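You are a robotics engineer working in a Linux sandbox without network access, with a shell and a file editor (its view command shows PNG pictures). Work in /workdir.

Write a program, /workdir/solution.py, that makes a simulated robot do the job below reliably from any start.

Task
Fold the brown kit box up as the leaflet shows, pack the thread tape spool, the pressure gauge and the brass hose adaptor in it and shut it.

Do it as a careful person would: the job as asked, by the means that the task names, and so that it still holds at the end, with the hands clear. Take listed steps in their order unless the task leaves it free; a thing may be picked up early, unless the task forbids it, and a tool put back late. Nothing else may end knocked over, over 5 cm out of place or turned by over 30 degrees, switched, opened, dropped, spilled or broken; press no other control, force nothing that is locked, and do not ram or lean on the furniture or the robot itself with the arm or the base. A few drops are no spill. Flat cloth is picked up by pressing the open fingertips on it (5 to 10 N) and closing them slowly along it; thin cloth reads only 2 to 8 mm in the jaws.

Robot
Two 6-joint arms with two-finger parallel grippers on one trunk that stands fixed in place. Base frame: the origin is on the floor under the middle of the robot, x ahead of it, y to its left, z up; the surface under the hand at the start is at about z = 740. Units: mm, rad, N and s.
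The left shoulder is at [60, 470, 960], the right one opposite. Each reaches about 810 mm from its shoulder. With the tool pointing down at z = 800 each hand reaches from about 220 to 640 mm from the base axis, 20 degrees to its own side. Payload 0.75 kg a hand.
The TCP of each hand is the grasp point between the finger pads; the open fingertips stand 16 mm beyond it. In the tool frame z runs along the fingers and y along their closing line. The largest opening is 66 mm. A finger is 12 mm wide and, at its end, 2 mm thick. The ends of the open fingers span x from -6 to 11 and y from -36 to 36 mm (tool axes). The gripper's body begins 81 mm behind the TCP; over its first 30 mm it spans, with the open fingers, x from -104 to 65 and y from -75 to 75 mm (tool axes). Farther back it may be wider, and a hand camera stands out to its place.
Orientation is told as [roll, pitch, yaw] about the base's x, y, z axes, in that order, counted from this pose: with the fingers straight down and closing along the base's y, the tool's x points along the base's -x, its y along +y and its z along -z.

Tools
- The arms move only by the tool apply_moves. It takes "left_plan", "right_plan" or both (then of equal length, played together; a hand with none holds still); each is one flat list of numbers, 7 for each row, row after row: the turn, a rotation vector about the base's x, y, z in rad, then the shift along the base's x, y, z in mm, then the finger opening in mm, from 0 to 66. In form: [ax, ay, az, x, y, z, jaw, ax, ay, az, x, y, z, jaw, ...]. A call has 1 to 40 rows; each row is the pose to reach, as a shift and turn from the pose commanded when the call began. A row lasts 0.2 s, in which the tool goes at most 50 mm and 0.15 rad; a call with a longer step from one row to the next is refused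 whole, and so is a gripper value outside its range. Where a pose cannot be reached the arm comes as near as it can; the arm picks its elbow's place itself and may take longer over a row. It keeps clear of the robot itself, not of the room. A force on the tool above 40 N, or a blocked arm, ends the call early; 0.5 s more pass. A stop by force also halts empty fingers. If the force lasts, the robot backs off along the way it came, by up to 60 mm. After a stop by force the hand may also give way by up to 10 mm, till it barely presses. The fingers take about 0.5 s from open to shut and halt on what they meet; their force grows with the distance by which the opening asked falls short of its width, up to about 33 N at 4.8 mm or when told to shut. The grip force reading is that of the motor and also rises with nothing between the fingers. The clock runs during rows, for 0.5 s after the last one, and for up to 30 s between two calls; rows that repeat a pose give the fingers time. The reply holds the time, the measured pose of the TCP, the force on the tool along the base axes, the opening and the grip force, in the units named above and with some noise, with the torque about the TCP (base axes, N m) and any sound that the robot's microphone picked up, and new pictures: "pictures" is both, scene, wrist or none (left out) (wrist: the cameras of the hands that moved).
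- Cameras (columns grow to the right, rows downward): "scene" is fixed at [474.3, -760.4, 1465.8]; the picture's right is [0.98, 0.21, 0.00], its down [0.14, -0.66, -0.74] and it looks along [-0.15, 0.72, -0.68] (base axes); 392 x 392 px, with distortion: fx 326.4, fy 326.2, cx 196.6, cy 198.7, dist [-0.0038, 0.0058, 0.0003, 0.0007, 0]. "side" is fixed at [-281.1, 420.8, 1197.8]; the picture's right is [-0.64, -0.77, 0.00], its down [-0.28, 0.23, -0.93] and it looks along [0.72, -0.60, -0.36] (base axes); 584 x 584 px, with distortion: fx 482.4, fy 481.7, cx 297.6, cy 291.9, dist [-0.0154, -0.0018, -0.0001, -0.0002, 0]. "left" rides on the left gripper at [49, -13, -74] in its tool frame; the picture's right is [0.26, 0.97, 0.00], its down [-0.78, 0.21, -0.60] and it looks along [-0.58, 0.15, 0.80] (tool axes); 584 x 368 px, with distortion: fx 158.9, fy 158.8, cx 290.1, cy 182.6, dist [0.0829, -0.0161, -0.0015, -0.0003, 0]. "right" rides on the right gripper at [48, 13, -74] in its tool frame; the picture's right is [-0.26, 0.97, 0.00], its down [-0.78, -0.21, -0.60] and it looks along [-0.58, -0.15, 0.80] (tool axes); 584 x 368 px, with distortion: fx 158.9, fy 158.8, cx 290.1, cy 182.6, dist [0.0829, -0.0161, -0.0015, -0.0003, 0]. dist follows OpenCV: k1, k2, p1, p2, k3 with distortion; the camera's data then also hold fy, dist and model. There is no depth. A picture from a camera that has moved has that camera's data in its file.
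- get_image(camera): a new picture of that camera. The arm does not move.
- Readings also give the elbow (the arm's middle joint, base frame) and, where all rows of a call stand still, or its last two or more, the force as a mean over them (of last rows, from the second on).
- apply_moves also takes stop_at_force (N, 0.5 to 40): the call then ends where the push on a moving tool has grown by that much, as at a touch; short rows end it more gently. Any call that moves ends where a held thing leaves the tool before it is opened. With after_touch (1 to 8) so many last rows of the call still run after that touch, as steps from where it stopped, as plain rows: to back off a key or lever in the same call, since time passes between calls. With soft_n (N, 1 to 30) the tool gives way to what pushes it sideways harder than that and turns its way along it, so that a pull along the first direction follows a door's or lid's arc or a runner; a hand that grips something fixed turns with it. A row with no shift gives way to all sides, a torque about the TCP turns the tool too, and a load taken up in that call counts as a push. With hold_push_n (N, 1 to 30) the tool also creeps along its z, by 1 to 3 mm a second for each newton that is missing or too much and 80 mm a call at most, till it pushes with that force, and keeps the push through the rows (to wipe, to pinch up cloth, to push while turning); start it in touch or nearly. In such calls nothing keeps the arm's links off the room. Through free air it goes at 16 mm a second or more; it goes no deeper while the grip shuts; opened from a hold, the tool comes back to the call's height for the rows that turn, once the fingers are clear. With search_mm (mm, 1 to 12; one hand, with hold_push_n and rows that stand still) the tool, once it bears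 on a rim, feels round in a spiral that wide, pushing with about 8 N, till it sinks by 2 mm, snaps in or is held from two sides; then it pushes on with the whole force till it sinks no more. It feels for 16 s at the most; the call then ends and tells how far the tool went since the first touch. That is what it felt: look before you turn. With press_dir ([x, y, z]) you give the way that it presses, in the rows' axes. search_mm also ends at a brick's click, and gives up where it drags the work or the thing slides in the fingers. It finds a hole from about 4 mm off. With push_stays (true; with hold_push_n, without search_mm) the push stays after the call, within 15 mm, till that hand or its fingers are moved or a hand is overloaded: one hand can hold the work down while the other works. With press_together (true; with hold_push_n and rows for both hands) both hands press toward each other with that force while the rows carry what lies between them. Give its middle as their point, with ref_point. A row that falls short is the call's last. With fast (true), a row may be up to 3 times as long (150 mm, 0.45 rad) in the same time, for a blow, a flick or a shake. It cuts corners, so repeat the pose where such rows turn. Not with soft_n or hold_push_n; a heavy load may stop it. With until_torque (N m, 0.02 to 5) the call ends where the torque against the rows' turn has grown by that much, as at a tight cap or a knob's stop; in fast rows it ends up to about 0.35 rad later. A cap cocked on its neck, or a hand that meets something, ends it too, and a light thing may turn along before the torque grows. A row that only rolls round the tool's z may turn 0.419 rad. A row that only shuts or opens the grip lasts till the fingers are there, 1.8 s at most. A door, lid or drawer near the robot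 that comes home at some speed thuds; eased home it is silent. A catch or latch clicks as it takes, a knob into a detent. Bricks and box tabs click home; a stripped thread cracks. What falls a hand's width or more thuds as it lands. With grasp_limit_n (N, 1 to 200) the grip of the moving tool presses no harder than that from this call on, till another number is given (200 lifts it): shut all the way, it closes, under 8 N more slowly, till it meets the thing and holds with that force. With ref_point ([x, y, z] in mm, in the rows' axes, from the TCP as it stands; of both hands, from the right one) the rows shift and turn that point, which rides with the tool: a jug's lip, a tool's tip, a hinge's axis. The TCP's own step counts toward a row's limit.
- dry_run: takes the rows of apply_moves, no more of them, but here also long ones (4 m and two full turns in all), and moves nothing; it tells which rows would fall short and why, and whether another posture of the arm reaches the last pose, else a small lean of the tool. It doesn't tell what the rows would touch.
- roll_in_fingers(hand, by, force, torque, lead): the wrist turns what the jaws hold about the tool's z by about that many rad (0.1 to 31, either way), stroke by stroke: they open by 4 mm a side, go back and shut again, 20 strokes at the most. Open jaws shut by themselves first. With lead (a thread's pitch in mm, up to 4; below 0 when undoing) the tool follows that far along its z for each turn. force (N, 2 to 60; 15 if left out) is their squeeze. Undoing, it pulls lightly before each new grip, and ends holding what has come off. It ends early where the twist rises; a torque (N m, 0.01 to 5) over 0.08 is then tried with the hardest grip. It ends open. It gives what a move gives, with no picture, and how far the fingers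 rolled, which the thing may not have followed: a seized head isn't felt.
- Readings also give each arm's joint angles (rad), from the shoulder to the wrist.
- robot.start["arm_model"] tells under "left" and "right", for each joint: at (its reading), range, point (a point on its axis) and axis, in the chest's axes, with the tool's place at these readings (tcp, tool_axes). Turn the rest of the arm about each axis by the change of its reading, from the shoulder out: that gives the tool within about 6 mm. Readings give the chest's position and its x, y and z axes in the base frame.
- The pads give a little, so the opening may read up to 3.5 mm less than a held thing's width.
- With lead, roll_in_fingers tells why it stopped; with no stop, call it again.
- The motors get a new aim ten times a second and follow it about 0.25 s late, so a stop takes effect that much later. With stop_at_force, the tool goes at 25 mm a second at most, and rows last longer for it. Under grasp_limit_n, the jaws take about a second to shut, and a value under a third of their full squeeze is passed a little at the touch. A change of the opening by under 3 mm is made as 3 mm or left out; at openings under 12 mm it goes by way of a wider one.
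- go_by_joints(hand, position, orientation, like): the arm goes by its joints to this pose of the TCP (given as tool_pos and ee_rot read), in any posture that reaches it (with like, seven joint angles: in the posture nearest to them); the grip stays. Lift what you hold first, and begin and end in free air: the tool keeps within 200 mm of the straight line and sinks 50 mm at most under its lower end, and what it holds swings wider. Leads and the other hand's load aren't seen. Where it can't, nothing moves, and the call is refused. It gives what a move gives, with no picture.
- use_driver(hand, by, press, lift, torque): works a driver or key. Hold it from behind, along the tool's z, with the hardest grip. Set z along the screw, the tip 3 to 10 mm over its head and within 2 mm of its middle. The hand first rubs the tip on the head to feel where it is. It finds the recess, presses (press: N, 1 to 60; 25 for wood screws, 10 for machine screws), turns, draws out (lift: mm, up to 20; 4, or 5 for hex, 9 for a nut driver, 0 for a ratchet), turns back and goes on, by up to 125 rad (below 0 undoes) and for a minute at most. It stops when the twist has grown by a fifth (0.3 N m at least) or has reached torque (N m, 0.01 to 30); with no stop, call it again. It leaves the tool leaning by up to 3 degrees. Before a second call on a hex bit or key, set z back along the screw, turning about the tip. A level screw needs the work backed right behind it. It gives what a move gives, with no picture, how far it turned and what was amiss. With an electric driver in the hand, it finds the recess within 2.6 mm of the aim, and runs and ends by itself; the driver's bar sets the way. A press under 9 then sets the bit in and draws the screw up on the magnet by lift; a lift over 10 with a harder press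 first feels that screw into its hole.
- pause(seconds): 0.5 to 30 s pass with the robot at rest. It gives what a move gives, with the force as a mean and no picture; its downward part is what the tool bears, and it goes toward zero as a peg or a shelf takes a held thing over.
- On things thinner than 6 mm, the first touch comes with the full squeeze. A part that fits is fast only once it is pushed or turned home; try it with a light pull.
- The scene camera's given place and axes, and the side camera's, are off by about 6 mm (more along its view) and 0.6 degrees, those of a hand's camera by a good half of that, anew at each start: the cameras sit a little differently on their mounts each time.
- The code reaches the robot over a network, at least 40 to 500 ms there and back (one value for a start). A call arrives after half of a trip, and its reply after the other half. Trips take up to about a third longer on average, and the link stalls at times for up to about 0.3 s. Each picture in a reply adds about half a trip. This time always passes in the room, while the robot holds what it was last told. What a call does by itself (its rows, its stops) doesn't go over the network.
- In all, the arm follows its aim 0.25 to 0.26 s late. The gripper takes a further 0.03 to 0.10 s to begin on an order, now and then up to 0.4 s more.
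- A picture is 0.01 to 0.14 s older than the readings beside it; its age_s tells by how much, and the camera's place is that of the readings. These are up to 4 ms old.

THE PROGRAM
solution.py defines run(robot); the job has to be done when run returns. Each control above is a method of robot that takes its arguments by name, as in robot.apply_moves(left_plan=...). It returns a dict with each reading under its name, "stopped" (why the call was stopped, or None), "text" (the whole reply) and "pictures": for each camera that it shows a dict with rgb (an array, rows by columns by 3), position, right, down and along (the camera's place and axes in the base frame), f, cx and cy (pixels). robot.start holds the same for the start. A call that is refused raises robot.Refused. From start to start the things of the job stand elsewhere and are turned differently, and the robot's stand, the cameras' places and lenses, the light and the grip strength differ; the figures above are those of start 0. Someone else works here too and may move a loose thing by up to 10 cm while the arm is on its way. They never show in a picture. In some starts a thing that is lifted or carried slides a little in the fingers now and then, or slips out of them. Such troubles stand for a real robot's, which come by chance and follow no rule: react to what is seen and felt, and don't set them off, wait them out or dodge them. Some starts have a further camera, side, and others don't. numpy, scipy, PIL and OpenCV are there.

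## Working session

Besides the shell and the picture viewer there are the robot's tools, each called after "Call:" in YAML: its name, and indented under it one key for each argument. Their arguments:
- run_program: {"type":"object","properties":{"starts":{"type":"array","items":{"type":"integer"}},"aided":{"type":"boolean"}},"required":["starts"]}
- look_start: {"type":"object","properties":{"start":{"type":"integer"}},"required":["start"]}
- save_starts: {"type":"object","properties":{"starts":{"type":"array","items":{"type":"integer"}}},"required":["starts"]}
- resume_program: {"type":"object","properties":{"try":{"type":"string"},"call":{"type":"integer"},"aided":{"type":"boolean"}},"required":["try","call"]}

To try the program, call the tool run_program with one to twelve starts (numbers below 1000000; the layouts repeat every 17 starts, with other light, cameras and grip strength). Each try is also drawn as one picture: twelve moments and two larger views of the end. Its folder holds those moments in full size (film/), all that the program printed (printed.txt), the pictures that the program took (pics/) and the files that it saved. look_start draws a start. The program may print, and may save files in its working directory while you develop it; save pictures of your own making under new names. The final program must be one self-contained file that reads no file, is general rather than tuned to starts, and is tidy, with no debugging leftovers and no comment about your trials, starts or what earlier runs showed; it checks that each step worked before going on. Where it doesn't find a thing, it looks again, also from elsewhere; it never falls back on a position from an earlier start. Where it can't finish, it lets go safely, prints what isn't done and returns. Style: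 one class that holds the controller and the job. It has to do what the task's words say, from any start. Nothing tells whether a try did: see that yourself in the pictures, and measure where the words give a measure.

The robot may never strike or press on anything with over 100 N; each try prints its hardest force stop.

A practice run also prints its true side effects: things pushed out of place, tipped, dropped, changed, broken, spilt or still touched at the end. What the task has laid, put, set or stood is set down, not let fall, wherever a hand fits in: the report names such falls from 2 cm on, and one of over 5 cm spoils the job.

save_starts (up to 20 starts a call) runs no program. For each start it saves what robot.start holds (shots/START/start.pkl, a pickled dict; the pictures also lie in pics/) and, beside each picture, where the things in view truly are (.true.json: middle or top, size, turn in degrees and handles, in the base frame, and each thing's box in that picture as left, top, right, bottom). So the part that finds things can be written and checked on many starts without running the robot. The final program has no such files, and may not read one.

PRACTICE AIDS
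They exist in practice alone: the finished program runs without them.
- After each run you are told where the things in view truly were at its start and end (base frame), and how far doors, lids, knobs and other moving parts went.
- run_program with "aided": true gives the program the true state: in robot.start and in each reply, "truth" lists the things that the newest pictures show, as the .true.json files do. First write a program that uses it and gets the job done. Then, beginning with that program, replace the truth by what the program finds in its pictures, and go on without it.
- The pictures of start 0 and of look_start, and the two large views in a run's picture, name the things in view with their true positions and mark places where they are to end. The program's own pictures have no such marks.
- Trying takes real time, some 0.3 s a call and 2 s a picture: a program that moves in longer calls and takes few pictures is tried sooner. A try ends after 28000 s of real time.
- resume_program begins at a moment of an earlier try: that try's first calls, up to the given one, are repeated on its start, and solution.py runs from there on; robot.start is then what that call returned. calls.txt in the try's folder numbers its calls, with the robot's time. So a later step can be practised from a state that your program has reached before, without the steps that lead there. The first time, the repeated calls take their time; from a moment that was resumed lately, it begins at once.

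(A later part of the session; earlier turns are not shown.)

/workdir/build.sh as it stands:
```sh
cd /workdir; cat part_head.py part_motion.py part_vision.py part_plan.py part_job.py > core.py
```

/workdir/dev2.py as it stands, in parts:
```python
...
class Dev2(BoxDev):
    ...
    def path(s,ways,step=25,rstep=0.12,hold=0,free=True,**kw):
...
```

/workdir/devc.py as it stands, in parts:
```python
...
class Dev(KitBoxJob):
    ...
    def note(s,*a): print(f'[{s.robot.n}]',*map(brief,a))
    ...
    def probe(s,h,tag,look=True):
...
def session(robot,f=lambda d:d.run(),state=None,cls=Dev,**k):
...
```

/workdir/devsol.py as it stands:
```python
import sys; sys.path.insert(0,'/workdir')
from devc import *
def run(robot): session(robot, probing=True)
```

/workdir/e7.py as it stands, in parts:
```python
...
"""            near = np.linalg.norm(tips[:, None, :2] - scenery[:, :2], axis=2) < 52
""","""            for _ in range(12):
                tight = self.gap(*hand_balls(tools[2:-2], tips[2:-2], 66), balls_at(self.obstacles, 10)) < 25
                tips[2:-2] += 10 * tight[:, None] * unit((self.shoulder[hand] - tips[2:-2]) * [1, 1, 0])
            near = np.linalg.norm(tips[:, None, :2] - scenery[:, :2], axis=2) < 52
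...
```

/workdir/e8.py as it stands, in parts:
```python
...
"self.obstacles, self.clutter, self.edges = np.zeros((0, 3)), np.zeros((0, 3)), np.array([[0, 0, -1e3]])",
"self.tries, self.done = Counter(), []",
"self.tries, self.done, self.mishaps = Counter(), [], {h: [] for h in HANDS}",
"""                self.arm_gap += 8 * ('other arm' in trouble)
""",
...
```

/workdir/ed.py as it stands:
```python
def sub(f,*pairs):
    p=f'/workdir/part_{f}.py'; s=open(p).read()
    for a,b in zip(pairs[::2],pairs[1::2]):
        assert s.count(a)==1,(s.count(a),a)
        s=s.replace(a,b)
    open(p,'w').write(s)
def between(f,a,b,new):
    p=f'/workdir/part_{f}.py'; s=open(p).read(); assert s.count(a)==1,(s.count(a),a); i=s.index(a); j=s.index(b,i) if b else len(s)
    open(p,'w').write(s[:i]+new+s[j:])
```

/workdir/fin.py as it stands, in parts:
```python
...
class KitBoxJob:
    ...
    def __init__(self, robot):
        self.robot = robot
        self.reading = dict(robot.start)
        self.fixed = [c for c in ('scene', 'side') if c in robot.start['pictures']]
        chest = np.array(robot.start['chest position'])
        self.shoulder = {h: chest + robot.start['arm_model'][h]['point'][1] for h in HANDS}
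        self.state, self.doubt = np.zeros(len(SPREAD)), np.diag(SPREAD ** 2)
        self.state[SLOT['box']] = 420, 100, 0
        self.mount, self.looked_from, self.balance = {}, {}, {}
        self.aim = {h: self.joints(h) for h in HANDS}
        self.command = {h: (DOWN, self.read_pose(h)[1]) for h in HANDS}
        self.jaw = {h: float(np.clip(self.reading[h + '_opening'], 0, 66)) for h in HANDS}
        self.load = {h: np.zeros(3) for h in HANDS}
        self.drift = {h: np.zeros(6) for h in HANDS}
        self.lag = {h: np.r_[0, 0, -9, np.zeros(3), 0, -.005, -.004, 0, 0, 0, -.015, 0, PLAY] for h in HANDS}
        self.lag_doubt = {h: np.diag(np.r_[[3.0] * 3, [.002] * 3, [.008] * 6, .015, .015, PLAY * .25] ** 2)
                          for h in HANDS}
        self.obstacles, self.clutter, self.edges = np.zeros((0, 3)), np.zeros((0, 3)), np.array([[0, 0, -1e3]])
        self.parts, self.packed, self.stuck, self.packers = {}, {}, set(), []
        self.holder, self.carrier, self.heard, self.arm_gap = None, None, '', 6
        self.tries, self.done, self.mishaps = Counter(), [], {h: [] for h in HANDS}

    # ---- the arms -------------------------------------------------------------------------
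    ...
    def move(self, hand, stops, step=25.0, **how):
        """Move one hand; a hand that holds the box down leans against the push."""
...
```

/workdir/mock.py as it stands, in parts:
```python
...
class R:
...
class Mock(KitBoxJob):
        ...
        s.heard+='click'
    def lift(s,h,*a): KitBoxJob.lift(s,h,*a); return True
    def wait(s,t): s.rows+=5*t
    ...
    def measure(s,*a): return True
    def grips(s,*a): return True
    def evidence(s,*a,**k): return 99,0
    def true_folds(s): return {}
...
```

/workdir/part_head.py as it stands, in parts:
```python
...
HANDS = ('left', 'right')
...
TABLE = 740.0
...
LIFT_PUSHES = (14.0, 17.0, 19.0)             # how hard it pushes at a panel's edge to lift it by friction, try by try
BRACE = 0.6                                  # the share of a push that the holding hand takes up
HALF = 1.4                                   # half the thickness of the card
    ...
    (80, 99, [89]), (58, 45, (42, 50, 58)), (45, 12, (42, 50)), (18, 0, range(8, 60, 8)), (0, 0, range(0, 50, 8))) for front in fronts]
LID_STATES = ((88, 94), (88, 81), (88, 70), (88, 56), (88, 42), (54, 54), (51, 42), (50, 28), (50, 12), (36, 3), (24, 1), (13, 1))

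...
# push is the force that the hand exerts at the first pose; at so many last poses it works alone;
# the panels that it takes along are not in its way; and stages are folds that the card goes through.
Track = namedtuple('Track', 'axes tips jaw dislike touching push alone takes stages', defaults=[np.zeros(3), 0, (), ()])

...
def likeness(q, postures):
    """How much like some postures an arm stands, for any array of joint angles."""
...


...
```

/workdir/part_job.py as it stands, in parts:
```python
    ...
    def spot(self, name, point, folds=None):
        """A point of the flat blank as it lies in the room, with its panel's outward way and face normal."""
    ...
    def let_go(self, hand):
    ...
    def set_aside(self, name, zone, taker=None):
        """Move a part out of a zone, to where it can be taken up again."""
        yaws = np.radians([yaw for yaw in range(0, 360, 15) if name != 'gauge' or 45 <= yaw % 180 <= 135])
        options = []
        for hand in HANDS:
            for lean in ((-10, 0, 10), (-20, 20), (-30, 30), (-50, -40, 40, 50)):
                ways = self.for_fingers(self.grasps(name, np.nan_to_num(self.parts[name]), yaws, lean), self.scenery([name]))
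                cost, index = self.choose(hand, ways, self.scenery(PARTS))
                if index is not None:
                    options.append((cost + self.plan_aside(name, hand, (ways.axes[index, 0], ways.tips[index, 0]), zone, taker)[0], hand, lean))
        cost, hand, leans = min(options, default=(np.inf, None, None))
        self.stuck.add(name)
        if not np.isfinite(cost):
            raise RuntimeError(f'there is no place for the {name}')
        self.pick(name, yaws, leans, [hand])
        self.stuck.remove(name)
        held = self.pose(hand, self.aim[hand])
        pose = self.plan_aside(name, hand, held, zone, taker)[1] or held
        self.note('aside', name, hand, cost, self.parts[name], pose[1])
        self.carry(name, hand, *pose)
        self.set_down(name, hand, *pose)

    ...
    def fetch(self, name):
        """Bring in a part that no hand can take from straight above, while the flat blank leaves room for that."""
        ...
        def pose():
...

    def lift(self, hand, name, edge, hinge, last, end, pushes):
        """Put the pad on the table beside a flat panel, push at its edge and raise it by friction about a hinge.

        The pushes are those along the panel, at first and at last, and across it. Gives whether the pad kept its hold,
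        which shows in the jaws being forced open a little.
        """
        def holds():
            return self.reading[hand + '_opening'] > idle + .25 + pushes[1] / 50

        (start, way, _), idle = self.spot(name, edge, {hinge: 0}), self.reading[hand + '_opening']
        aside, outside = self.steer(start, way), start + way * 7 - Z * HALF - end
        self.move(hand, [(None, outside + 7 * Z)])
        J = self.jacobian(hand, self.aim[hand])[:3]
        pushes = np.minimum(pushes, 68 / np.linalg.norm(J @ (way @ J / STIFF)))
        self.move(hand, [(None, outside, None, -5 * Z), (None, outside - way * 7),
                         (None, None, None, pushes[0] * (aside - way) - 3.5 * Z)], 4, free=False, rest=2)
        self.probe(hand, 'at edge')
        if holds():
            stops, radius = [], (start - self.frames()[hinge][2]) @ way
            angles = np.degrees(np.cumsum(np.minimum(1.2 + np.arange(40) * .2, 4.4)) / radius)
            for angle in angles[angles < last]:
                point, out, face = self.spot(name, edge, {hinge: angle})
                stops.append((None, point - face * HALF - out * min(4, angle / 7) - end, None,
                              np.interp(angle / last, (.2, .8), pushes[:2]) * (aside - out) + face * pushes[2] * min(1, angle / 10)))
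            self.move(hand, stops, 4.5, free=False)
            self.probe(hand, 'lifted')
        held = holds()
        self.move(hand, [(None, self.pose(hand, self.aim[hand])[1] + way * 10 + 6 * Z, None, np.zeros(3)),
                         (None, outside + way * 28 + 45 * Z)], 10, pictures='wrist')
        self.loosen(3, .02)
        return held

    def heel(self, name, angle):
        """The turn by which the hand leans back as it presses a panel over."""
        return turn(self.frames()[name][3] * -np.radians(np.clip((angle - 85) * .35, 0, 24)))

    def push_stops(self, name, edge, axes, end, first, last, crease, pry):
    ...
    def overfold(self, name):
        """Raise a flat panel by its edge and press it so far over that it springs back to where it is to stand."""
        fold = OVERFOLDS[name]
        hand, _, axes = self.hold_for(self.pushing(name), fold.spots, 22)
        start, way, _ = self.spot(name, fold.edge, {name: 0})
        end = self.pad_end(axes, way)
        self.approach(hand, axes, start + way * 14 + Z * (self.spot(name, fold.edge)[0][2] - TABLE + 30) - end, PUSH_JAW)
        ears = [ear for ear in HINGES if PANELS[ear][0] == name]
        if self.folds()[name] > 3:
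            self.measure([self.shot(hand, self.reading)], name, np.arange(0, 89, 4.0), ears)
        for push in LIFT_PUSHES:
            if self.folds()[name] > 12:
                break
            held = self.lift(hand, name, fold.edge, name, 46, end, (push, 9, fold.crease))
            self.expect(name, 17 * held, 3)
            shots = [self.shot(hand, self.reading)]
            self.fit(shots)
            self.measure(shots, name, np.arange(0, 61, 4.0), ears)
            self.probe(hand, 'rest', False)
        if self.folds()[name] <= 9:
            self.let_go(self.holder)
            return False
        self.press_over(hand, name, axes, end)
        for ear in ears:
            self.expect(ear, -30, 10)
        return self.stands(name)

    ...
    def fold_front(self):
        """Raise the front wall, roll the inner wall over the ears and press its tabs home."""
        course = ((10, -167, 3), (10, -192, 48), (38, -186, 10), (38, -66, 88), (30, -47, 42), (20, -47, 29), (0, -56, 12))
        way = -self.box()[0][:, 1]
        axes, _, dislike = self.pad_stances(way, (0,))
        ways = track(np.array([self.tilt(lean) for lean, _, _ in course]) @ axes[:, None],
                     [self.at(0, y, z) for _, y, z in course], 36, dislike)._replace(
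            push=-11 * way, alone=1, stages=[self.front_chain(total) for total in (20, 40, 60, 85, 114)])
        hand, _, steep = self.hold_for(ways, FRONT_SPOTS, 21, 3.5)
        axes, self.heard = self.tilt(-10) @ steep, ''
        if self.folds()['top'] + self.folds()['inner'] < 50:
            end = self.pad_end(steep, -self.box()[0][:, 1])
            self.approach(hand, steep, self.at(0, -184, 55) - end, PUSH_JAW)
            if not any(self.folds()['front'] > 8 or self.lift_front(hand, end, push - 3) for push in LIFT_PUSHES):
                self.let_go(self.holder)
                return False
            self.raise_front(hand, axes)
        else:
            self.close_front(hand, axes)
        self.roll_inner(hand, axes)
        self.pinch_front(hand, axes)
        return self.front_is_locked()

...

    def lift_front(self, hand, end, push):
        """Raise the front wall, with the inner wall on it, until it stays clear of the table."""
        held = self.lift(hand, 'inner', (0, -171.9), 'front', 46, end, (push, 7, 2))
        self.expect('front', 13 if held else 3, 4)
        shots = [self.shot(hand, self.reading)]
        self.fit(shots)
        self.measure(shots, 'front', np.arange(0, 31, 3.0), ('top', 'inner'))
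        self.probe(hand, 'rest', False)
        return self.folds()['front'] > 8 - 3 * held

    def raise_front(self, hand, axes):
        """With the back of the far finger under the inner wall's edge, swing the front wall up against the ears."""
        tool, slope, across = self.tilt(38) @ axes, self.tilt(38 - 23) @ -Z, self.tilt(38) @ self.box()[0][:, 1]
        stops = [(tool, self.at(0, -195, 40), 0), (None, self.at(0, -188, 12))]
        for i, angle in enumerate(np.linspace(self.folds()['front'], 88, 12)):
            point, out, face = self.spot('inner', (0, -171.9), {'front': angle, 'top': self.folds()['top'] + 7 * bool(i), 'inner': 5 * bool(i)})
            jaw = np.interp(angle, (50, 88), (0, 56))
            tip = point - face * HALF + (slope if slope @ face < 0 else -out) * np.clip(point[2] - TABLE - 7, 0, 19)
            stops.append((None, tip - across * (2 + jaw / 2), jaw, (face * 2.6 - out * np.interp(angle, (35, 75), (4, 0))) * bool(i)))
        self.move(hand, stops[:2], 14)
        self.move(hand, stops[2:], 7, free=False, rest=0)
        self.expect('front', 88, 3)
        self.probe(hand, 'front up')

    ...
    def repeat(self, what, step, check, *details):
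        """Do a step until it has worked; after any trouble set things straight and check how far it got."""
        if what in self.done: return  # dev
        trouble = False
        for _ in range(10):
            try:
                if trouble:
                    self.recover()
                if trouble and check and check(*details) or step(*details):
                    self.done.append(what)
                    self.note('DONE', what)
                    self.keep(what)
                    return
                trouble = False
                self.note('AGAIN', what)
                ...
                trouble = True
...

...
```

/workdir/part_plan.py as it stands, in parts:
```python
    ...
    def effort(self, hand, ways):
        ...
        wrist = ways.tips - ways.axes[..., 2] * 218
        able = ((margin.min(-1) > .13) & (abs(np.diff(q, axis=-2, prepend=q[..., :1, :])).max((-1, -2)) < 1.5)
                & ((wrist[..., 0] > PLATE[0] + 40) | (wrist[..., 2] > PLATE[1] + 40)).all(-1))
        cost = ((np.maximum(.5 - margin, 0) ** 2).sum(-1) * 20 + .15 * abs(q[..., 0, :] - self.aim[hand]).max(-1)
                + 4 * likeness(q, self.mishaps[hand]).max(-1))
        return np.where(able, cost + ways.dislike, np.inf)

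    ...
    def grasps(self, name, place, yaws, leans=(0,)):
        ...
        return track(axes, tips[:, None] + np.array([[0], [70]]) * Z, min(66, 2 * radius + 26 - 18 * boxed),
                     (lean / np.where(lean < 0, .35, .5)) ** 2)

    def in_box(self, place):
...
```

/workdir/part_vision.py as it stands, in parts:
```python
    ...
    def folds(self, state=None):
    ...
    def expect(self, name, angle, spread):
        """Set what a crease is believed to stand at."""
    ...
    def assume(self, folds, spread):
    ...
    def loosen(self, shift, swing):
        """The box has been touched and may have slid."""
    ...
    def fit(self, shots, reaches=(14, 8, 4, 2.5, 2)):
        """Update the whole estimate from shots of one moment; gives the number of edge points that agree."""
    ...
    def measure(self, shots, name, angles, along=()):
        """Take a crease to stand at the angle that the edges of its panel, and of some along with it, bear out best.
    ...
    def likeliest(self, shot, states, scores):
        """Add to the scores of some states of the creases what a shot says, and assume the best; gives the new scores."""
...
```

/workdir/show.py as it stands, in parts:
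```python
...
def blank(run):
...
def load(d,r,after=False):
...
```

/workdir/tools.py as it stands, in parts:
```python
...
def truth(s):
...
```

```bash
cd /workdir; python3 - <<'EOF'
from ed import *
sub('head',
"""# the panels that it takes along are not in its way; and stages are folds that the card goes through.
Track = namedtuple('Track', 'axes tips jaw dislike touching push alone takes stages', defaults=[np.zeros(3), 0, (), ()])""",
"""# the panels that it takes along are not in its way; stages are folds that the card goes through;
# and the joints are to stay off their limits by the margin.
Track = namedtuple('Track', 'axes tips jaw dislike touching push alone takes stages margin', defaults=[np.zeros(3), 0, (), (), .13])""",
"""LID_STATES = (""",
"""LIFTED_STATES = [{'front': front, 'top': top, 'inner': 0} for front, top in ((0, 0), (0, 6), (6, 6), (9, 7), (7, 17), (12, 15), (18, 17))]
LID_STATES = (""")
sub('motion',
"""        self.tries, self.done, self.mishaps = Counter(), [], {h: [] for h in HANDS}
""",
"""        self.tries, self.done = Counter(), []
        self.mishaps, self.futile = {h: [] for h in HANDS}, {h: [] for h in HANDS}
""")
sub('plan',
"able = ((margin.min(-1) > .13)","able = ((margin.min(-1) > ways.margin)",
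"+ 4 * likeness(q, self.mishaps[hand]).max(-1))","+ 4 * likeness(q, self.mishaps[hand] + self.futile[hand]).max(-1))",
"""                     (lean / np.where(lean < 0, .35, .5)) ** 2)
""","""                     (lean / np.where(lean < 0, .35, .5)) ** 2)._replace(margin=.13 if max(leans) < 35 else .03)
""")
sub('job',
"for lean in ((-10, 0, 10), (-20, 20), (-30, 30), (-50, -40, 40, 50)):","for lean in ((-10, 0, 10), (-20, 20), (-30, 30), (-54, -50, -46, -40, 40, 46)):",
"""        if self.folds()[name] <= 9:
            self.let_go(self.holder)
            return False
""","""        if self.folds()[name] <= 9:
            return self.give_up_posture(hand)
""",
"""    def heel(self, name, angle):""",
'''    def give_up_posture(self, hand):
        """Where a pad has slipped off again and again, the arm is to stand otherwise at the next try."""
        self.futile[hand].append(self.aim[hand])
        self.let_go(self.holder)
        return False

    def heel(self, name, angle):''',
"""            if not any(self.folds()['front'] > 8 or self.lift_front(hand, end, push - 3) for push in LIFT_PUSHES):
                self.let_go(self.holder)
                return False
""","""            for push in LIFT_PUSHES:
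                if not self.front_is_clear():
                    self.lift_front(hand, end, push - 3)
            if not self.front_is_clear():
                return self.give_up_posture(hand)
""",
"""        for _ in range(10):
            try:
                if trouble:""","""        for _ in range(12):
            try:
                if trouble:""",
"""                    self.done.append(what)
""","""                    self.done.append(what)
                    self.futile = {hand: [] for hand in HANDS}
""")
between('job','    def lift_front(','    def raise_front(','''    def front_is_clear(self):
        """Whether the inner wall's edge is so far off the table that a finger gets under it."""
        return self.spot('inner', (0, -171.9))[0][2] > TABLE + 15

    def lift_front(self, hand, end, push):
        """Raise the front wall, with the inner wall on it, and see how they spring back."""
        held = self.lift(hand, 'inner', (0, -171.9), 'front', 46, end, (push, 7, 2))
        self.assume(LIFTED_STATES[3 * held], 4)
        shot = self.shot(hand, self.reading)
        self.likeliest(shot, LIFTED_STATES, np.zeros(len(LIFTED_STATES)))
        self.fit([shot], (4, 2.5, 2))
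        self.note('lifted front', self.folds()['front'], self.folds()['top'], self.spot('inner', (0, -171.9))[0][2] - TABLE)
        self.probe(hand, 'rest', False)

''')
EOF
sh build.sh; cat > t34.py <<'EOF'
from show import *
import glob
def h(f,t): return 1.4+51*np.sin(np.radians(f))+54*np.sin(np.radians(f+t))
for run in sorted(glob.glob('runs/06[2-7]*')):
    run=run[5:]
    try: recs=pickle.load(open(f'runs/{run}/fits.pkl','rb'))
    except Exception: continue
    for i,r in enumerate(recs):
        if r['kind']=='measure' and r['args'][0]=='front' and len(r['args'][1])==11:
            d=blank(run); d.note=lambda *a:None; out=''
            for held in (0,1):
                sh=load(d,recs[i-1]); d.assume(LIFTED_STATES[3*held],4)
                sc=d.likeliest(sh[0],LIFTED_STATES,np.zeros(len(LIFTED_STATES))); a=d.spot('inner',(0,-171.9))[0][2]-TABLE
                d.fit(sh,(4,2.5,2)); e=d.folds(); out+=f" | {a:.0f} {e['front']:.0f}/{e['top']:.0f}/{e['inner']:.0f} h {d.spot('inner',(0,-171.9))[0][2]-TABLE:.0f}"
            f=r['folds']
            print(run,r['n'],f"true {f['front']:.0f}/{f['top']:.0f} h {h(f['front'],f['top']):.0f}",out)
EOF
python3 t34.py
```

```text
062_start20 191 true 6/21 h 31  | 30 7/20/2 h 34 | 30 7/20/2 h 34
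062_start21 267 true 9/16 h 32  | 30 10/17/-0 h 34 | 30 10/17/-0 h 34
062_start22 170 true 7/19 h 32  | 24 11/9/2 h 31 | 24 11/9/2 h 31
062_start22 176 true 15/20 h 45  | 37 12/15/0 h 37 | 37 12/15/0 h 37
062_start27 200 true 8/17 h 32  | 30 9/17/1 h 33 | 30 9/17/1 h 33
062_start28 219 true 9/16 h 32  | 30 9/17/-0 h 34 | 30 9/17/-0 h 34
062_start29 201 true 0/1 h 3  | 1 0/0/0 h 1 | 1 0/0/0 h 1
062_start29 207 true 9/4 h 22  | 18 6/6/0 h 18 | 18 6/6/0 h 18
062_start32 154 true 6/13 h 24  | 24 8/5/-1 h 21 | 24 8/5/-1 h 21
064_start18 145 true 0/3 h 5  | 1 0/-3/-2 h -4 | 1 0/-3/-2 h -4
064_start18 151 true 9/8 h 24  | 24 9/4/-2 h 19 | 24 9/4/-2 h 19
064_start19 141 true 10/3 h 22  | 24 9/5/-2 h 20 | 24 9/5/-2 h 20
064_start23 196 true 6/17 h 27  | 24 10/8/1 h 27 | 24 10/8/1 h 27
064_start25 155 true 10/-0 h 19  | 18 6/6/0 h 18 | 18 6/6/0 h 18
064_start26 153 true 8/6 h 23  | 24 9/7/0 h 24 | 24 9/7/0 h 24
064_start30 224 true 8/10 h 24  | 18 7/6/0 h 20 | 18 7/6/0 h 20
064_start30 230 true 13/11 h 34  | 30 8/17/0 h 31 | 30 8/17/0 h 31
064_start31 167 true 8/10 h 26  | 18 5/6/-0 h 17 | 18 5/6/-0 h 17
064_start31 173 true 14/11 h 37  | 30 9/18/1 h 34 | 30 9/18/1 h 34
064_start33 185 true 8/7 h 23  | 18 6/7/1 h 19 | 18 6/7/1 h 19
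067_start34 161 true 10/7 h 26  | 24 8/5/-1 h 21 | 24 8/5/-1 h 21
067_start36 153 true 10/2 h 20  | 18 8/6/0 h 22 | 18 8/6/0 h 22
067_start37 223 true 5/21 h 30  | 30 7/18/2 h 31 | 30 7/18/2 h 31
067_start38 264 true 1/-0 h 2  | 1 -1/-0/-0 h -1 | 1 -1/-0/-0 h -1
067_start38 270 true 12/16 h 38  | 37 13/15/0 h 38 | 37 13/15/0 h 38
067_start38 301 true 18/17 h 47  | 48 17/17/0 h 47 | 48 17/17/0 h 47
067_start38 347 true 19/17 h 49  | 48 18/18/1 h 50 | 48 18/18/1 h 50
067_start38 353 true 20/17 h 51  | 48 18/17/0 h 49 | 48 18/17/0 h 49
067_start38 359 true 19/17 h 50  | 48 18/17/0 h 49 | 48 18/17/0 h 49
067_start40 208 true 5/20 h 29  | 24 9/9/2 h 28 | 24 9/9/2 h 28
067_start41 151 true 7/11 h 24  | 18 7/4/-1 h 17 | 18 7/4/-1 h 17
067_start41 157 true 14/12 h 38  | 30 8/17/0 h 32 | 30 8/17/0 h 32
067_start43 280 true 1/-1 h 2  | 1 0/0/0 h 1 | 1 0/0/0 h 1
067_start43 286 true 0/0 h 3  | 1 0/0/0 h 1 | 1 0/0/0 h 1
067_start43 292 true 0/6 h 8  | 1 0/0/0 h 1 | 1 0/0/0 h 1
067_start43 308 true 9/7 h 25  | 24 9/7/0 h 24 | 24 9/7/0 h 24
067_start43 314 true 11/8 h 29  | 30 7/17/0 h 30 | 30 7/17/0 h 30
067_start43 320 true 12/8 h 29  | 30 7/17/0 h 30 | 30 7/17/0 h 30
067_start44 204 true 5/21 h 30  | 30 8/18/0 h 32 | 30 8/18/0 h 32
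```

```bash
cd /workdir; python3 - <<'EOF'
from ed import *
sub('job',"""        held = self.lift(hand, 'inner', (0, -171.9), 'front', 46, end, (push, 7, 2))
        self.assume(LIFTED_STATES[3 * held], 4)
""","""        self.lift(hand, 'inner', (0, -171.9), 'front', 46, end, (push, 7, 2))
        self.assume(LIFTED_STATES[2], 4)
""")
EOF
sh build.sh; cat > t36.py <<'EOF'
from show import *
import glob
E={}
for run in sorted(glob.glob('runs/06[4-7]*')):
    run=run[5:]
    try: recs=pickle.load(open(f'runs/{run}/fits.pkl','rb'))
    except Exception: continue
    for i,r in enumerate(recs):
        if r['kind']=='measure' and r['args'][0]!='front' and len(r['args'][1])==16:
            d=blank(run); d.note=lambda *a:None; name=r['args'][0]; true=r['folds'][name]
            if true<3 and np.random.rand()<.7: continue
            sh=load(d,r); d.measure(sh,*r['args']); m=d.folds()[name]
            sh=load(d,recs[i-1]); S=[{name:a} for a in range(0,61,4)]
            sc=d.likeliest(sh[0],S,np.zeros(len(S))); a=d.folds()[name]; d.fit(sh,(4,2.5,2)); b=d.folds()[name]
            E.setdefault(name[:4],[]).append((true,m,a,b))
for k,v in E.items():
    v=np.array(v); v=v[v[:,0].argsort()]; print(k,' '.join(f'{t:.0f}:{m:.0f}/{a:.0f}/{b:.0f}' for t,m,a,b in v)); e=v[:,1:]-v[:,:1]; print(e.mean(0),e.std(0))
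EOF
python3 t36.py | fold -w 220
```

```text
side -0:-1/0/0 3:2/4/4 4:3/0/3 4:3/4/5 7:5/4/5 7:12/8/8 8:10/8/8 9:10/4/6 9:9/8/9 10:10/8/9 11:11/8/11 11:10/8/10 11:12/12/12 12:13/12/13 14:15/12/12 14:14/12/14 14:14/12/14 14:14/12/15 16:15/12/15 16:16/12/14 16:16/12/1
6 16:16/16/17 17:16/16/17 17:16/16/17 17:17/16/17 18:18/16/17 18:16/16/17 18:16/16/18 18:18/16/18 18:15/16/15 18:18/16/18 19:18/16/18 19:10/16/19 19:19/16/19 20:17/16/17 21:19/20/20 22:20/20/22 25:15/12/14 28:20/24/25 36
:33/32/33 38:35/36/35 39:34/36/35
[-1.4 -2.3 -1. ] [2.6 2.2 2. ]
flap 7:4/4/5 8:1/4/6 9:10/8/10 12:12/8/12 13:13/12/13 15:15/12/15 15:15/12/15 16:15/16/16 16:15/12/15 16:16/16/17 16:16/16/17 16:17/16/17 17:16/16/17 17:18/16/18 17:17/16/17 18:18/16/18 21:21/20/21 26:20/24/28 30:26/24/2
7 32:19/24/27
[-1.5 -2.2 -0.2] [3.4 2.1 1.5]
wing 0:0/0/2 0:1/0/2 0:1/0/2 0:-0/0/0 0:-0/0/0 0:-0/0/1 0:1/0/2 1:1/0/2 2:2/0/4 4:3/0/4 5:-1/0/3 6:2/0/7 6:11/8/9 6:8/4/5 7:1/0/4 7:10/4/7 7:10/4/8 7:9/4/6 7:11/8/8 7:-1/4/9 8:12/8/9 8:12/8/10 8:3/0/6 9:7/8/11 9:9/4/4 10
:11/8/10 10:12/12/13 10:11/8/10 11:6/4/4 11:10/8/9 12:17/20/19 14:15/12/15 14:16/12/16 14:16/12/16 14:16/12/17 15:14/12/14 15:17/12/17 15:16/12/15 15:15/16/17 16:16/16/15 16:18/20/20 16:16/12/17 16:17/16/19 16:16/12/15 1
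6:16/12/16 16:17/12/17 18:16/12/16 18:17/16/17 19:18/16/18 19:17/16/20 20:17/16/16 21:21/20/22 23:20/24/22 25:19/24/25 27:24/24/25 29:20/24/27 30:23/24/26 30:23/24/26 35:30/28/32
[-0.6 -2.2  0.1] [3.3 2.9 2.3]
```

```bash
cd /workdir; python3 - <<'EOF'
from ed import *
between('job','    def lift_front(','    def raise_front(','')
sub('job',"""                    self.lift_front(hand, end, push - 3)
""","""                    self.lift(hand, 'inner', (0, -171.9), 'front', end, (push - 3, 7, 2), LIFTED_STATES)
""",
"def lift(self, hand, name, edge, hinge, last, end, pushes):","def lift(self, hand, name, edge, hinge, end, pushes, states):",
"""        The pushes are those along the panel, at first and at last, and across it. Gives whether the pad kept its hold,
        which shows in the jaws being forced open a little.
""","""        The pushes are those along the panel, at first and at last, and across it. That the pad has a hold shows
        in the jaws being forced open a little. Afterwards, see which of some states the creases spring back to.
""",
"angles[angles < last]","angles[angles < LIFT_ANGLE]",
"np.interp(angle / last, (.2, .8), pushes[:2])","np.interp(angle / LIFT_ANGLE, (.2, .8), pushes[:2])",
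"""        held = holds()
        self.move(hand, [(None, self.pose(hand, self.aim[hand])[1] + way * 10""","""        self.assume(states[len(states) // 3 * holds()], 3)
        self.move(hand, [(None, self.pose(hand, self.aim[hand])[1] + way * 10""",
"""        self.loosen(3, .02)
        return held
""","""        self.loosen(3, .02)
        shot = self.shot(hand, self.reading)
        self.likeliest(shot, states, np.zeros(len(states)))
        self.fit([shot], (4, 2.5, 2))
        self.note('rests', hinge, self.folds()[hinge], self.true_folds().get(hinge))
        self.probe(hand, 'rest', False)
""",
"""            if self.folds()[name] > 12:
                break
            held = self.lift(hand, name, fold.edge, name, 46, end, (push, 9, fold.crease))
            self.expect(name, 17 * held, 3)
            shots = [self.shot(hand, self.reading)]
            self.fit(shots)
            self.measure(shots, name, np.arange(0, 61, 4.0), ears)
            self.probe(hand, 'rest', False)
""","""            if self.folds()[name] < 12:
                self.lift(hand, name, fold.edge, name, end, (push, 9, fold.crease), [{name: angle} for angle in range(0, 56, 4)])
""")
sub('head',"""BRACE = 0.6 ""","""LIFT_ANGLE = 46.0                            # and how far it lifts the panel
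BRACE = 0.6 """)
EOF
grep -n "def lift" -A36 part_job.py | head -50; sed -i 's/def lift(s,h,\*a): KitBoxJob.lift(s,h,\*a); return True/def lift(s,h,*a): KitBoxJob.lift(s,h,*a); s.assume(a[-1][4],3)/' mock.py; sh build.sh; cat mk.sh; cat > t33.py <<'EOF'
from mock import *
import pickle
st=pickle.load(open('runs/067_start45/state14.pkl','rb'))
for p in ((693,106),(700,90),(705,120),(690,60),(670,150),(680,20)):
    d=Mock.__new__(Mock); d.__dict__.update(pickle.load(open('runs/067_start45/state14.pkl','rb'))); d.log=''; d.robot=R({}); d.futile={h:[] for h in HANDS}
    d.parts['spool']=np.array([*p,0.])
    try: d.fetch('spool')
    except RuntimeError as e: d.log+=str(e)
    print(p,d.log)
EOF
python3 t33.py
```

```text
532:    def lift(self, hand, name, edge, hinge, end, pushes, states):
533-        """Put the pad on the table beside a flat panel, push at its edge and raise it by friction about a hinge.
534-
535-        The pushes are those along the panel, at first and at last, and across it. That the pad has a hold shows
536-        in the jaws being forced open a little. Afterwards, see which of some states the creases spring back to.
537-        """
538-        def holds():
539-            return self.reading[hand + '_opening'] > idle + .25 + pushes[1] / 50
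540-
541-        (start, way, _), idle = self.spot(name, edge, {hinge: 0}), self.reading[hand + '_opening']
542-        aside, outside = self.steer(start, way), start + way * 7 - Z * HALF - end
543-        self.move(hand, [(None, outside + 7 * Z)])
544-        J = self.jacobian(hand, self.aim[hand])[:3]
545-        pushes = np.minimum(pushes, 68 / np.linalg.norm(J @ (way @ J / STIFF)))
546-        self.move(hand, [(None, outside, None, -5 * Z), (None, outside - way * 7),
547-                         (None, None, None, pushes[0] * (aside - way) - 3.5 * Z)], 4, free=False, rest=2)
548-        self.probe(hand, 'at edge')
549-        if holds():
550-            stops, radius = [], (start - self.frames()[hinge][2]) @ way
551-            angles = np.degrees(np.cumsum(np.minimum(1.2 + np.arange(40) * .2, 4.4)) / radius)
552-            for angle in angles[angles < LIFT_ANGLE]:
553-                point, out, face = self.spot(name, edge, {hinge: angle})
554-                stops.append((None, point - face * HALF - out * min(4, angle / 7) - end, None,
555-                              np.interp(angle / LIFT_ANGLE, (.2, .8), pushes[:2]) * (aside - out) + face * pushes[2] * min(1, angle / 10)))
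556-            self.move(hand, stops, 4.5, free=False)
557-            self.probe(hand, 'lifted')
558-        self.assume(states[len(states) // 3 * holds()], 3)
559-        self.move(hand, [(None, self.pose(hand, self.aim[hand])[1] + way * 10 + 6 * Z, None, np.zeros(3)),
560-                         (None, outside + way * 28 + 45 * Z)], 10, pictures='wrist')
561-        self.loosen(3, .02)
562-        shot = self.shot(hand, self.reading)
563-        self.likeliest(shot, states, np.zeros(len(states)))
564-        self.fit([shot], (4, 2.5, 2))
565-        self.note('rests', hinge, self.folds()[hinge], self.true_folds().get(hinge))
566-        self.probe(hand, 'rest', False)
567-
568-    def give_up_posture(self, hand):
cd /workdir; (OMP_NUM_THREADS=1 timeout 570 python3 mock.py "$1" > m1.txt 2>&1 & OMP_NUM_THREADS=1 timeout 570 python3 mock.py "$2" > m2.txt 2>&1; wait; cat m1.txt m2.txt | cut -c1-700)Traceback (most recent call last):
  File "/workdir/t33.py", line 7, in <module>
    try: d.fetch('spool')
         ~~~~~~~^^^^^^^^^
  File "/workdir/core.py", line 1665, in fetch
    self.set_aside(name, balls_at(self.footprint(self.place()), 70))
    ~~~~~~~~~~~~~~^^^^^^^^^^^^^^^^^^^^^^^^^^^^^^^^^^^^^^^^^^^^^^^^^^
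  File "/workdir/core.py", line 1645, in set_aside
    self.pick(name, yaws, leans, [hand])
    ~~~~~~~~~^^^^^^^^^^^^^^^^^^^^^^^^^^^
  File "/workdir/core.py", line 1544, in pick
    tip = ways.tips[index, 0] + self.parallax(name, (shot, close), np.array([place[:2], self.parts[name][:2]]))
                                ~~~~~~~~~~~~~^^^^^^^^^^^^^^^^^^^^^^^^^^^^^^^^^^^^^^^^^^^^^^^^^^^^^^^^^^^^^^^^^^
  File "/workdir/core.py", line 1516, in parallax
    eyes = np.array([self.view(shot)['eye'] for shot in shots])
                     ~~~~~~~~~^^^^^^
  File "/workdir/core.py", line 568, in view
    axes, tip = self.pose(camera, shot['q'][camera], state)
                                  ~~~~^^^^^
KeyError: 'q'
```

```bash
cd /workdir; sed -i 's/    def grips(s,\*a): return True/    def grips(s,*a): return True\n    def parallax(s,*a): return np.zeros(3)/' mock.py; python3 t33.py
```

```text
(693, 106)  [sp l 501,-101] c17/8/50/37
(700, 90) there is no place for the spool
(705, 120)  [sp l 481,-121] c17/8/50/35
(690, 60) there is no place for the spool
(670, 150)  [sp l 401,320] c19/9/50/12
(680, 20) there is no place for the spool
```

```bash
cd /workdir; python3 - <<'EOF'
import tools,numpy as np
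N={'spool':'thread tape spool','gauge':'pressure gauge','adaptor':'brass hose adaptor'}
for k in range(17):
    T=tools.truth(k); o=''
    for n,m in N.items():
        if m in T:
            c=np.array(T[m]['centre'][:2]); o+=f' {n} {c.round()} r {min(np.hypot(*(c-(60,470))),np.hypot(*(c-(60,-470)))):.0f}'
    print(k,o)
EOF
python3 - <<'EOF'
import re,glob,numpy as np
# moves of parts not caused by own gripping
for f in sorted(glob.glob('/workdir/runs/06[2-7]*/out.txt')):
    last={}; busy=set()
    for l in open(f):
        m=re.match(r'\[(\d+)\] part (\w+) \((.*?)\).*\((.*?)\)',l)
        if m:
            p=np.array([float(x) for x in m[4].split()[:2]]); n=m[2]
            if n in last and n not in busy and np.hypot(*(p-last[n]))>12: print(f[14:25],m[1],n,last[n],p,round(np.hypot(*(p-last[n]))))
            last[n]=p; busy.discard(n); cur=n
        if 'gripped' in l: busy.add(cur)
EOF
```

```text
0  spool [ 402. -331.] r 369 gauge [ 629. -266.] r 604 adaptor [ 312. -283.] r 314
1  spool [ 560. -259.] r 543 gauge [ 325. -250.] r 344 adaptor [ 379. -329.] r 349
2  spool [ 266. -309.] r 261 gauge [ 513. -219.] r 518 adaptor [ 422. -228.] r 435
3  spool [540. 185.] r 558 gauge [512. -57.] r 612 adaptor [324.  -6.] r 534
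4  spool [495. -53.] r 603 gauge [ 605. -101.] r 658 adaptor [407.  -2.] r 583
5  spool [ 435. -365.] r 389 gauge [ 541. -220.] r 542 adaptor [ 296. -342.] r 268
6  spool [ 591. -179.] r 606 gauge [616.  59.] r 691 adaptor [503. -49.] r 611
7  spool [ 403. -351.] r 363 gauge [ 422. -438.] r 363 adaptor [ 276. -251.] r 308
8  spool [ 441. -362.] r 396 gauge [ 316. -227.] r 353 adaptor [ 482. -215.] r 493
9  spool [ 454. -380.] r 404 gauge [ 481. -247.] r 476 adaptor [ 342. -387.] r 294
10  spool [608.  70.] r 678 gauge [392. -10.] r 567 adaptor [536. -27.] r 650
11  spool [644. 130.] r 676 gauge [606. -85.] r 668 adaptor [435. -68.] r 550
12  spool [ 490. -212.] r 501 gauge [ 590. -233.] r 581 adaptor [ 391. -206.] r 423
13  spool [ 576. -120.] r 624 gauge [588.  58.] r 670 adaptor [287.  -8.] r 515
14  spool [ 488. -285.] r 466 gauge [ 323. -227.] r 358 adaptor [ 413. -236.] r 424
15  spool [ 587. -231.] r 579 gauge [ 256. -244.] r 299 adaptor [ 465. -306.] r 437
16  spool [ 422. -295.] r 402 gauge [ 330. -232.] r 360 adaptor [ 226. -224.] r 297
062_start22 452 spool [ 435. -365.] [ 498. -297.] 93
062_start29 416 adaptor [ 402. -373.] [ 412. -440.] 68
064_start18 263 gauge [ 325. -250.] [ 295. -307.] 64
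064_start19 394 adaptor [397. -28.] [397. -44.] 16
064_start19 411 adaptor [ 480. -388.] [ 528. -429.] 63
064_start19 457 adaptor [395. -61.] [385. -71.] 14
067_start38 16 spool [495. -53.] [ 516. -102.] 53
067_start40 406 gauge [549. 215.] [517. 206.] 33
067_start44 27 spool [608.  70.] [587.  33.] 43
067_start44 28 spool [587.  33.] [579.  19.] 16
067_start45 15 spool [644. 130.] [689. 106.] 51
```

```bash
cd /workdir; sh mk.sh "[2]" "[11]"; cat > solution.py <<'EOF'
import sys; sys.path.insert(0,'/workdir')
from devc import *
def run(robot):
    session(robot, probing=False)
EOF
cp solution.py devsol.py; free -m; df -h /workdir | tail -1; du -sh runs
```

```text
2 43s sim 732s  [sp r 379,-380] c1/5/28/17 side+:1.4 >l(487,31,22) side-:0.9 fe-:1.8 be-:2.5 >l(394,0,-23) fe+:0.5 >r(363,31,-8) be+:0.6 front wall:2.7 >r(456,-62,7) flap:3.5 wing+:2.2 >r(487,0,52) wing-:4.3 >l(425,31,7) lid:0.9 >l(394,-62,7) c34/7/72/95 adaptor:0.2 c18/8/72/62 spool:0.2 c34/7/72/95 gauge:0.1 contents:0.1 lid:0.8
11 49s sim 851s  [sp l 321,641] c22/10/50/12 [ga r 582,-240] c0/4/28/61 side+:2.4 [ad r 480,-180] c0/3/28/96 >l(425,85,80) side-:1.1 fe+:1.2 >l(425,85,35) be+:0.6 be-:0.9 fe-:1.4 >l(394,23,-10) front wall:3.2 >r(456,-70,5) flap:3.7 wing+:3.0 >r(487,-8,50) wing-:4.2 >r(363,-39,-40) lid:2.5 c17/7/71/79 adaptor:1.5 [sp l 320,161] c40/53/72/-19 [sp r 521,-139] c38/10/72/34 c17/7/71/59 spool:0.2 c17/7/72/96 gauge:0.0 contents:0.0 >r(425,-70,-10) lid:0.4
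               total        used        free      shared  buff/cache   available
Mem:            3984         473        3047          13         712        3511
Swap:              0           0           0
/dev/vda        252G  7.3G   74G   9% /
5.8G	runs
```

Call:
run_program:
  starts: [45,46,47,48,49,50,51,52,53,54,55]
  aided: true

```text
start 45: the program ran to its end; ended at 1324 s after 460 calls; force stops 0; side effects: none; picture: runs/068_start45/film.png
truly, at the start (base frame, mm): brown kit box middle [394.0, 116.0, 741.0], turned 95.0 degrees; thread tape spool middle [644.0, 130.0, 749.0], turned -143.0 degrees; brown kit box inside top [392.0, 115.0, 743.0], turned 95.0 degrees; pressure gauge middle [606.0, -85.0, 750.0], turned -92.0 degrees; brass hose adaptor middle [435.0, -68.0, 751.0], turned -165.0 degrees; brown kit box left back ear middle [311.0, 2.0, 741.0], turned to 0.0 degrees (shut 90.0, open 0.0); brown kit box left lid wing middle [220.0, 5.0, 741.0], turned to 0.0 degrees (shut 90.0, open 0.0); brown kit box left side middle [402.0, 9.0, 741.0], turned to -0.0 degrees (shut 90.0, open 0.0); brown kit box back wall middle [302.0, 108.0, 741.0], turned to -0.0 degrees (shut 90.0, open 0.0); brown kit box lid middle [215.0, 101.0, 741.0], turned to -0.0 degrees (shut 90.0, open 0.0); brown kit box lid flap middle [133.0, 95.0, 741.0], turned to 0.0 degrees (shut 90.0, open 0.0); brown kit box right back ear middle [294.0, 215.0, 741.0], turned to 0.0 degrees (shut 90.0, open 0.0); brown kit box left front ear middle [494.0, 16.0, 741.0], turned to -0.0 degrees (shut 90.0, open 0.0); brown kit box right side middle [385.0, 222.0, 741.0], turned to -0.0 degrees (shut 90.0, open 0.0); brown kit box right lid wing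 middle [204.0, 197.0, 741.0], turned to 0.0 degrees (shut 90.0, open 0.0); brown kit box front wall middle [486.0, 123.0, 741.0], turned to -0.0 degrees (shut 90.0, open 0.0)
truly, at the end (base frame, mm): brown kit box middle [422.0, -34.0, 741.0], turned 2.0 degrees; thread tape spool middle [385.0, -39.0, 752.0], turned 124.0 degrees; pressure gauge middle [457.0, -47.0, 753.0], turned -84.0 degrees; leaflet middle [580.0, 425.0, 873.0], turned -46.0 degrees; brown kit box wall top middle [424.0, -98.0, 793.0], turned to 82.1 degrees (shut 90.0, open 0.0); brown kit box front wall middle [424.0, -101.0, 767.0], turned to 89.5 degrees (shut 90.0, open 0.0); brown kit box inner wall middle [424.0, -94.0, 768.0], turned to 97.0 degrees (shut 90.0, open 0.0); brown kit box lid flap middle [424.0, -89.0, 766.0], turned to 84.9 degrees (shut 90.0, open 0.0); brown kit box left side middle [341.0, -37.0, 767.0], turned to 90.1 degrees (shut 90.0, open 0.0); brown kit box left lid wing middle [347.0, -32.0, 771.0], turned to 95.4 degrees (shut 90.0, open 0.0); brown kit box left back ear middle [367.0, 27.0, 767.0], turned to 89.5 degrees (shut 90.0, open 0.0); brown kit box lid middle [422.0, -27.0, 790.0], turned to 94.8 degrees (shut 90.0, open 0.0); brown kit box back wall middle [420.0, 33.0, 767.0], turned to 87.7 degrees (shut 90.0, open 0.0); brown kit box right back ear middle [473.0, 31.0, 767.0], turned to 89.5 degrees (shut 90.0, open 0.0); brown kit box right lid wing middle [497.0, -27.0, 771.0], turned to 94.9 degrees (shut 90.0, open 0.0); brown kit box right side middle [504.0, -32.0, 767.0], turned to 89.8 degrees (shut 90.0, open 0.0)
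truly, parts that move: brown kit box left back ear turns from 90 (shut) to 0 (open) degrees: 0 at the start, -67.3 to 147.7 on the way, 89.5 at the end; brown kit box left lid wing turns from 90 (shut) to 0 (open) degrees: 0 at the start, 0 to 161.4 on the way, 95.4 at the end; brown kit box left side turns from 90 (shut) to 0 (open) degrees: -0 at the start, -0 to 157.5 on the way, 90.1 at the end; brown kit box back wall turns from 90 (shut) to 0 (open) degrees: -0 at the start, -2.7 to 90.5 on the way, 87.7 at the end; brown kit box lid turns from 90 (shut) to 0 (open) degrees: -0 at the start, -0.3 to 95.1 on the way, 94.8 at the end; brown kit box lid flap turns from 90 (shut) to 0 (open) degrees: 0 at the start, 0 to 124.2 on the way, 84.9 at the end; brown kit box right back ear turns from 90 (shut) to 0 (open) degrees: 0 at the start, -69.9 to 145.9 on the way, 89.5 at the end; brown kit box left front ear turns from 90 (shut) to 0 (open) degrees: -0 at the start, -67.3 to 148.8 on the way, 89.6 at the end

start 46: the program ran to its end; ended at 1244 s after 427 calls; force stops 0; side effects: none; picture: runs/068_start46/film.png
truly, at the start (base frame, mm): brown kit box middle [463.0, 96.0, 741.0], turned -24.0 degrees; thread tape spool middle [490.0, -212.0, 749.0], turned 39.0 degrees; brown kit box inside top [463.0, 97.0, 743.0], turned -24.0 degrees; pressure gauge middle [590.0, -233.0, 750.0], turned -97.0 degrees; brass hose adaptor middle [391.0, -206.0, 751.0], turned 48.0 degrees; brown kit box left front ear middle [327.0, 55.0, 741.0], turned to -0.0 degrees (shut 90.0, open 0.0); brown kit box left side middle [365.0, 139.0, 741.0], turned to -0.0 degrees (shut 90.0, open 0.0); brown kit box front wall middle [425.0, 11.0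, 741.0], turned to -0.0 degrees (shut 90.0, open 0.0); brown kit box wall top middle [413.0, -15.0, 741.0], turned to -0.0 degrees (shut 90.0, open 0.0); brown kit box inner wall middle [402.0, -41.0, 741.0], turned to -0.0 degrees (shut 90.0, open 0.0); brown kit box left back ear middle [402.0, 223.0, 741.0], turned to 0.0 degrees (shut 90.0, open 0.0); brown kit box back wall middle [500.0, 180.0, 741.0], turned to -0.0 degrees (shut 90.0, open 0.0); brown kit box right front ear middle [523.0, -32.0, 741.0], turned to -0.0 degrees (shut 90.0, open 0.0); brown kit box right side middle [561.0, 52.0, 741.0], turned to -0.0 degrees (shut 90.0, open 0.0); brown kit box left lid wing middle [449.0, 301.0, 741.0], turned to 0.0 degrees (shut 90.0, open 0.0); brown kit box right back ear middle [598.0, 136.0, 741.0], turned to 0.0 degrees (shut 90.0, open 0.0)
truly, at the end (base frame, mm): brown kit box middle [433.0, -62.0, 741.0], turned -2.0 degrees; brown kit box wall top middle [431.0, -125.0, 793.0], turned to 81.5 degrees (shut 90.0, open 0.0); brown kit box front wall middle [431.0, -128.0, 767.0], turned to 89.5 degrees (shut 90.0, open 0.0); brown kit box inner wall middle [431.0, -121.0, 768.0], turned to 97.6 degrees (shut 90.0, open 0.0); brown kit box left side middle [352.0, -59.0, 767.0], turned to 91.3 degrees (shut 90.0, open 0.0); brown kit box lid middle [433.0, -55.0, 789.0], turned to 95.1 degrees (shut 90.0, open 0.0); brown kit box right side middle [514.0, -65.0, 767.0], turned to 90.6 degrees (shut 90.0, open 0.0); brown kit box back wall middle [435.0, 6.0, 767.0], turned to 87.7 degrees (shut 90.0, open 0.0)
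truly, parts that move: brown kit box left front ear turns from 90 (shut) to 0 (open) degrees: -0 at the start, -76 to 146.8 on the way, 89.6 at the end; brown kit box left side turns from 90 (shut) to 0 (open) degrees: -0 at the start, -0 to 160.1 on the way, 91.3 at the end; brown kit box front wall turns from 90 (shut) to 0 (open) degrees: -0 at the start, -1.8 to 90.5 on the way, 89.5 at the end; brown kit box wall top turns from 90 (shut) to 0 (open) degrees: -0 at the start, -0.3 to 98.2 on the way, 81.5 at the end; brown kit box inner wall turns from 90 (shut) to 0 (open) degrees: -0 at the start, -1.6 to 102.2 on the way, 97.6 at the end; brown kit box left back ear turns from 90 (shut) to 0 (open) degrees: 0 at the start, -76 to 148.2 on the way, 89.5 at the end; brown kit box back wall turns from 90 (shut) to 0 (open) degrees: -0 at the start, -4.5 to 90.5 on the way, 87.7 at the end; brown kit box right front ear turns from 90 (shut) to 0 (open) degrees: -0 at the start, -74.7 to 146.5 on the way, 89.6 at the end

start 47: the program ran to its end; ended at 1455 s after 475 calls; force stops 0; side effects: none; picture: runs/068_start47/film.png
truly, at the start (base frame, mm): brown kit box middle [392.0, 307.0, 741.0], turned 40.0 degrees; thread tape spool middle [576.0, -120.0, 749.0], turned 58.0 degrees; brown kit box inside top [391.0, 309.0, 743.0], turned 40.0 degrees; pressure gauge middle [588.0, 58.0, 750.0], turned -18.0 degrees; brass hose adaptor middle [287.0, -8.0, 751.0], turned -53.0 degrees; brown kit box right side middle [475.0, 376.0, 741.0], turned to -0.0 degrees (shut 90.0, open 0.0); brown kit box right back ear middle [416.0, 446.0, 741.0], turned to 0.0 degrees (shut 90.0, open 0.0); brown kit box back wall middle [333.0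, 379.0, 741.0], turned to -0.0 degrees (shut 90.0, open 0.0); brown kit box right lid wing middle [350.0, 509.0, 741.0], turned to 0.0 degrees (shut 90.0, open 0.0); brown kit box right front ear middle [534.0, 304.0, 741.0], turned to -0.0 degrees (shut 90.0, open 0.0); brown kit box lid middle [278.0, 446.0, 741.0], turned to -0.0 degrees (shut 90.0, open 0.0); leaflet middle [652.0, 449.0, 873.0], turned -47.0 degrees; brown kit box front wall middle [451.0, 236.0, 741.0], turned to -0.0 degrees (shut 90.0, open 0.0); brown kit box wall top middle [469.0, 214.0, 741.0], turned to -0.0 degrees (shut 90.0, open 0.0); brown kit box left side middle [310.0, 239.0, 741.0], turned to -0.0 degrees (shut 90.0, open 0.0); brown kit box left back ear middle [251.0, 310.0, 741.0], turned to 0.0 degrees (shut 90.0, open 0.0)
truly, at the end (base frame, mm): brown kit box middle [411.0, 45.0, 741.0], turned 1.0 degrees; brown kit box inside top [411.0, 46.0, 743.0], turned 1.0 degrees; brown kit box left back ear middle [358.0, 107.0, 767.0], turned to 89.5 degrees (shut 90.0, open 0.0); brown kit box back wall middle [410.0, 112.0, 767.0], turned to 87.7 degrees (shut 90.0, open 0.0); brown kit box right back ear middle [463.0, 109.0, 767.0], turned to 89.5 degrees (shut 90.0, open 0.0); brown kit box lid middle [411.0, 52.0, 789.0], turned to 95.3 degrees (shut 90.0, open 0.0); leaflet middle [652.0, 449.0, 873.0], turned -47.0 degrees; brown kit box left side middle [330.0, 44.0, 767.0], turned to 90.8 degrees (shut 90.0, open 0.0); brown kit box right lid wing middle [486.0, 51.0, 770.0], turned to 94.9 degrees (shut 90.0, open 0.0); brown kit box wall top middle [412.0, -19.0, 793.0], turned to 84.0 degrees (shut 90.0, open 0.0); brown kit box right side middle [493.0, 46.0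, 767.0], turned to 89.9 degrees (shut 90.0, open 0.0); brown kit box front wall middle [412.0, -22.0, 767.0], turned to 89.5 degrees (shut 90.0, open 0.0); brown kit box inner wall middle [412.0, -15.0, 768.0], turned to 95.1 degrees (shut 90.0, open 0.0); brown kit box lid flap middle [412.0, -11.0, 765.0], turned to 84.4 degrees (shut 90.0, open 0.0)
truly, parts that move: brown kit box right side turns from 90 (shut) to 0 (open) degrees: -0 at the start, -0 to 158.8 on the way, 89.9 at the end; brown kit box right back ear turns from 90 (shut) to 0 (open) degrees: 0 at the start, -71.7 to 146.5 on the way, 89.5 at the end; brown kit box back wall turns from 90 (shut) to 0 (open) degrees: -0 at the start, -5.2 to 90.5 on the way, 87.7 at the end; brown kit box right lid wing turns from 90 (shut) to 0 (open) degrees: 0 at the start, 0 to 160.1 on the way, 94.9 at the end; brown kit box right front ear turns from 90 (shut) to 0 (open) degrees: -0 at the start, -71.8 to 147.3 on the way, 89.6 at the end; brown kit box lid turns from 90 (shut) to 0 (open) degrees: -0 at the start, -0.5 to 95.3 on the way, 95.3 at the end; brown kit box front wall turns from 90 (shut) to 0 (open) degrees: -0 at the start, -4.9 to 90.5 on the way, 89.5 at the end; brown kit box wall top turns from 90 (shut) to 0 (open) degrees: -0 at the start, -0.2 to 98.4 on the way, 84 at the end

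start 48: the program ran to its end; ended at 1745 s after 571 calls; force stops 0; side effects: none; picture: runs/068_start48/film.png
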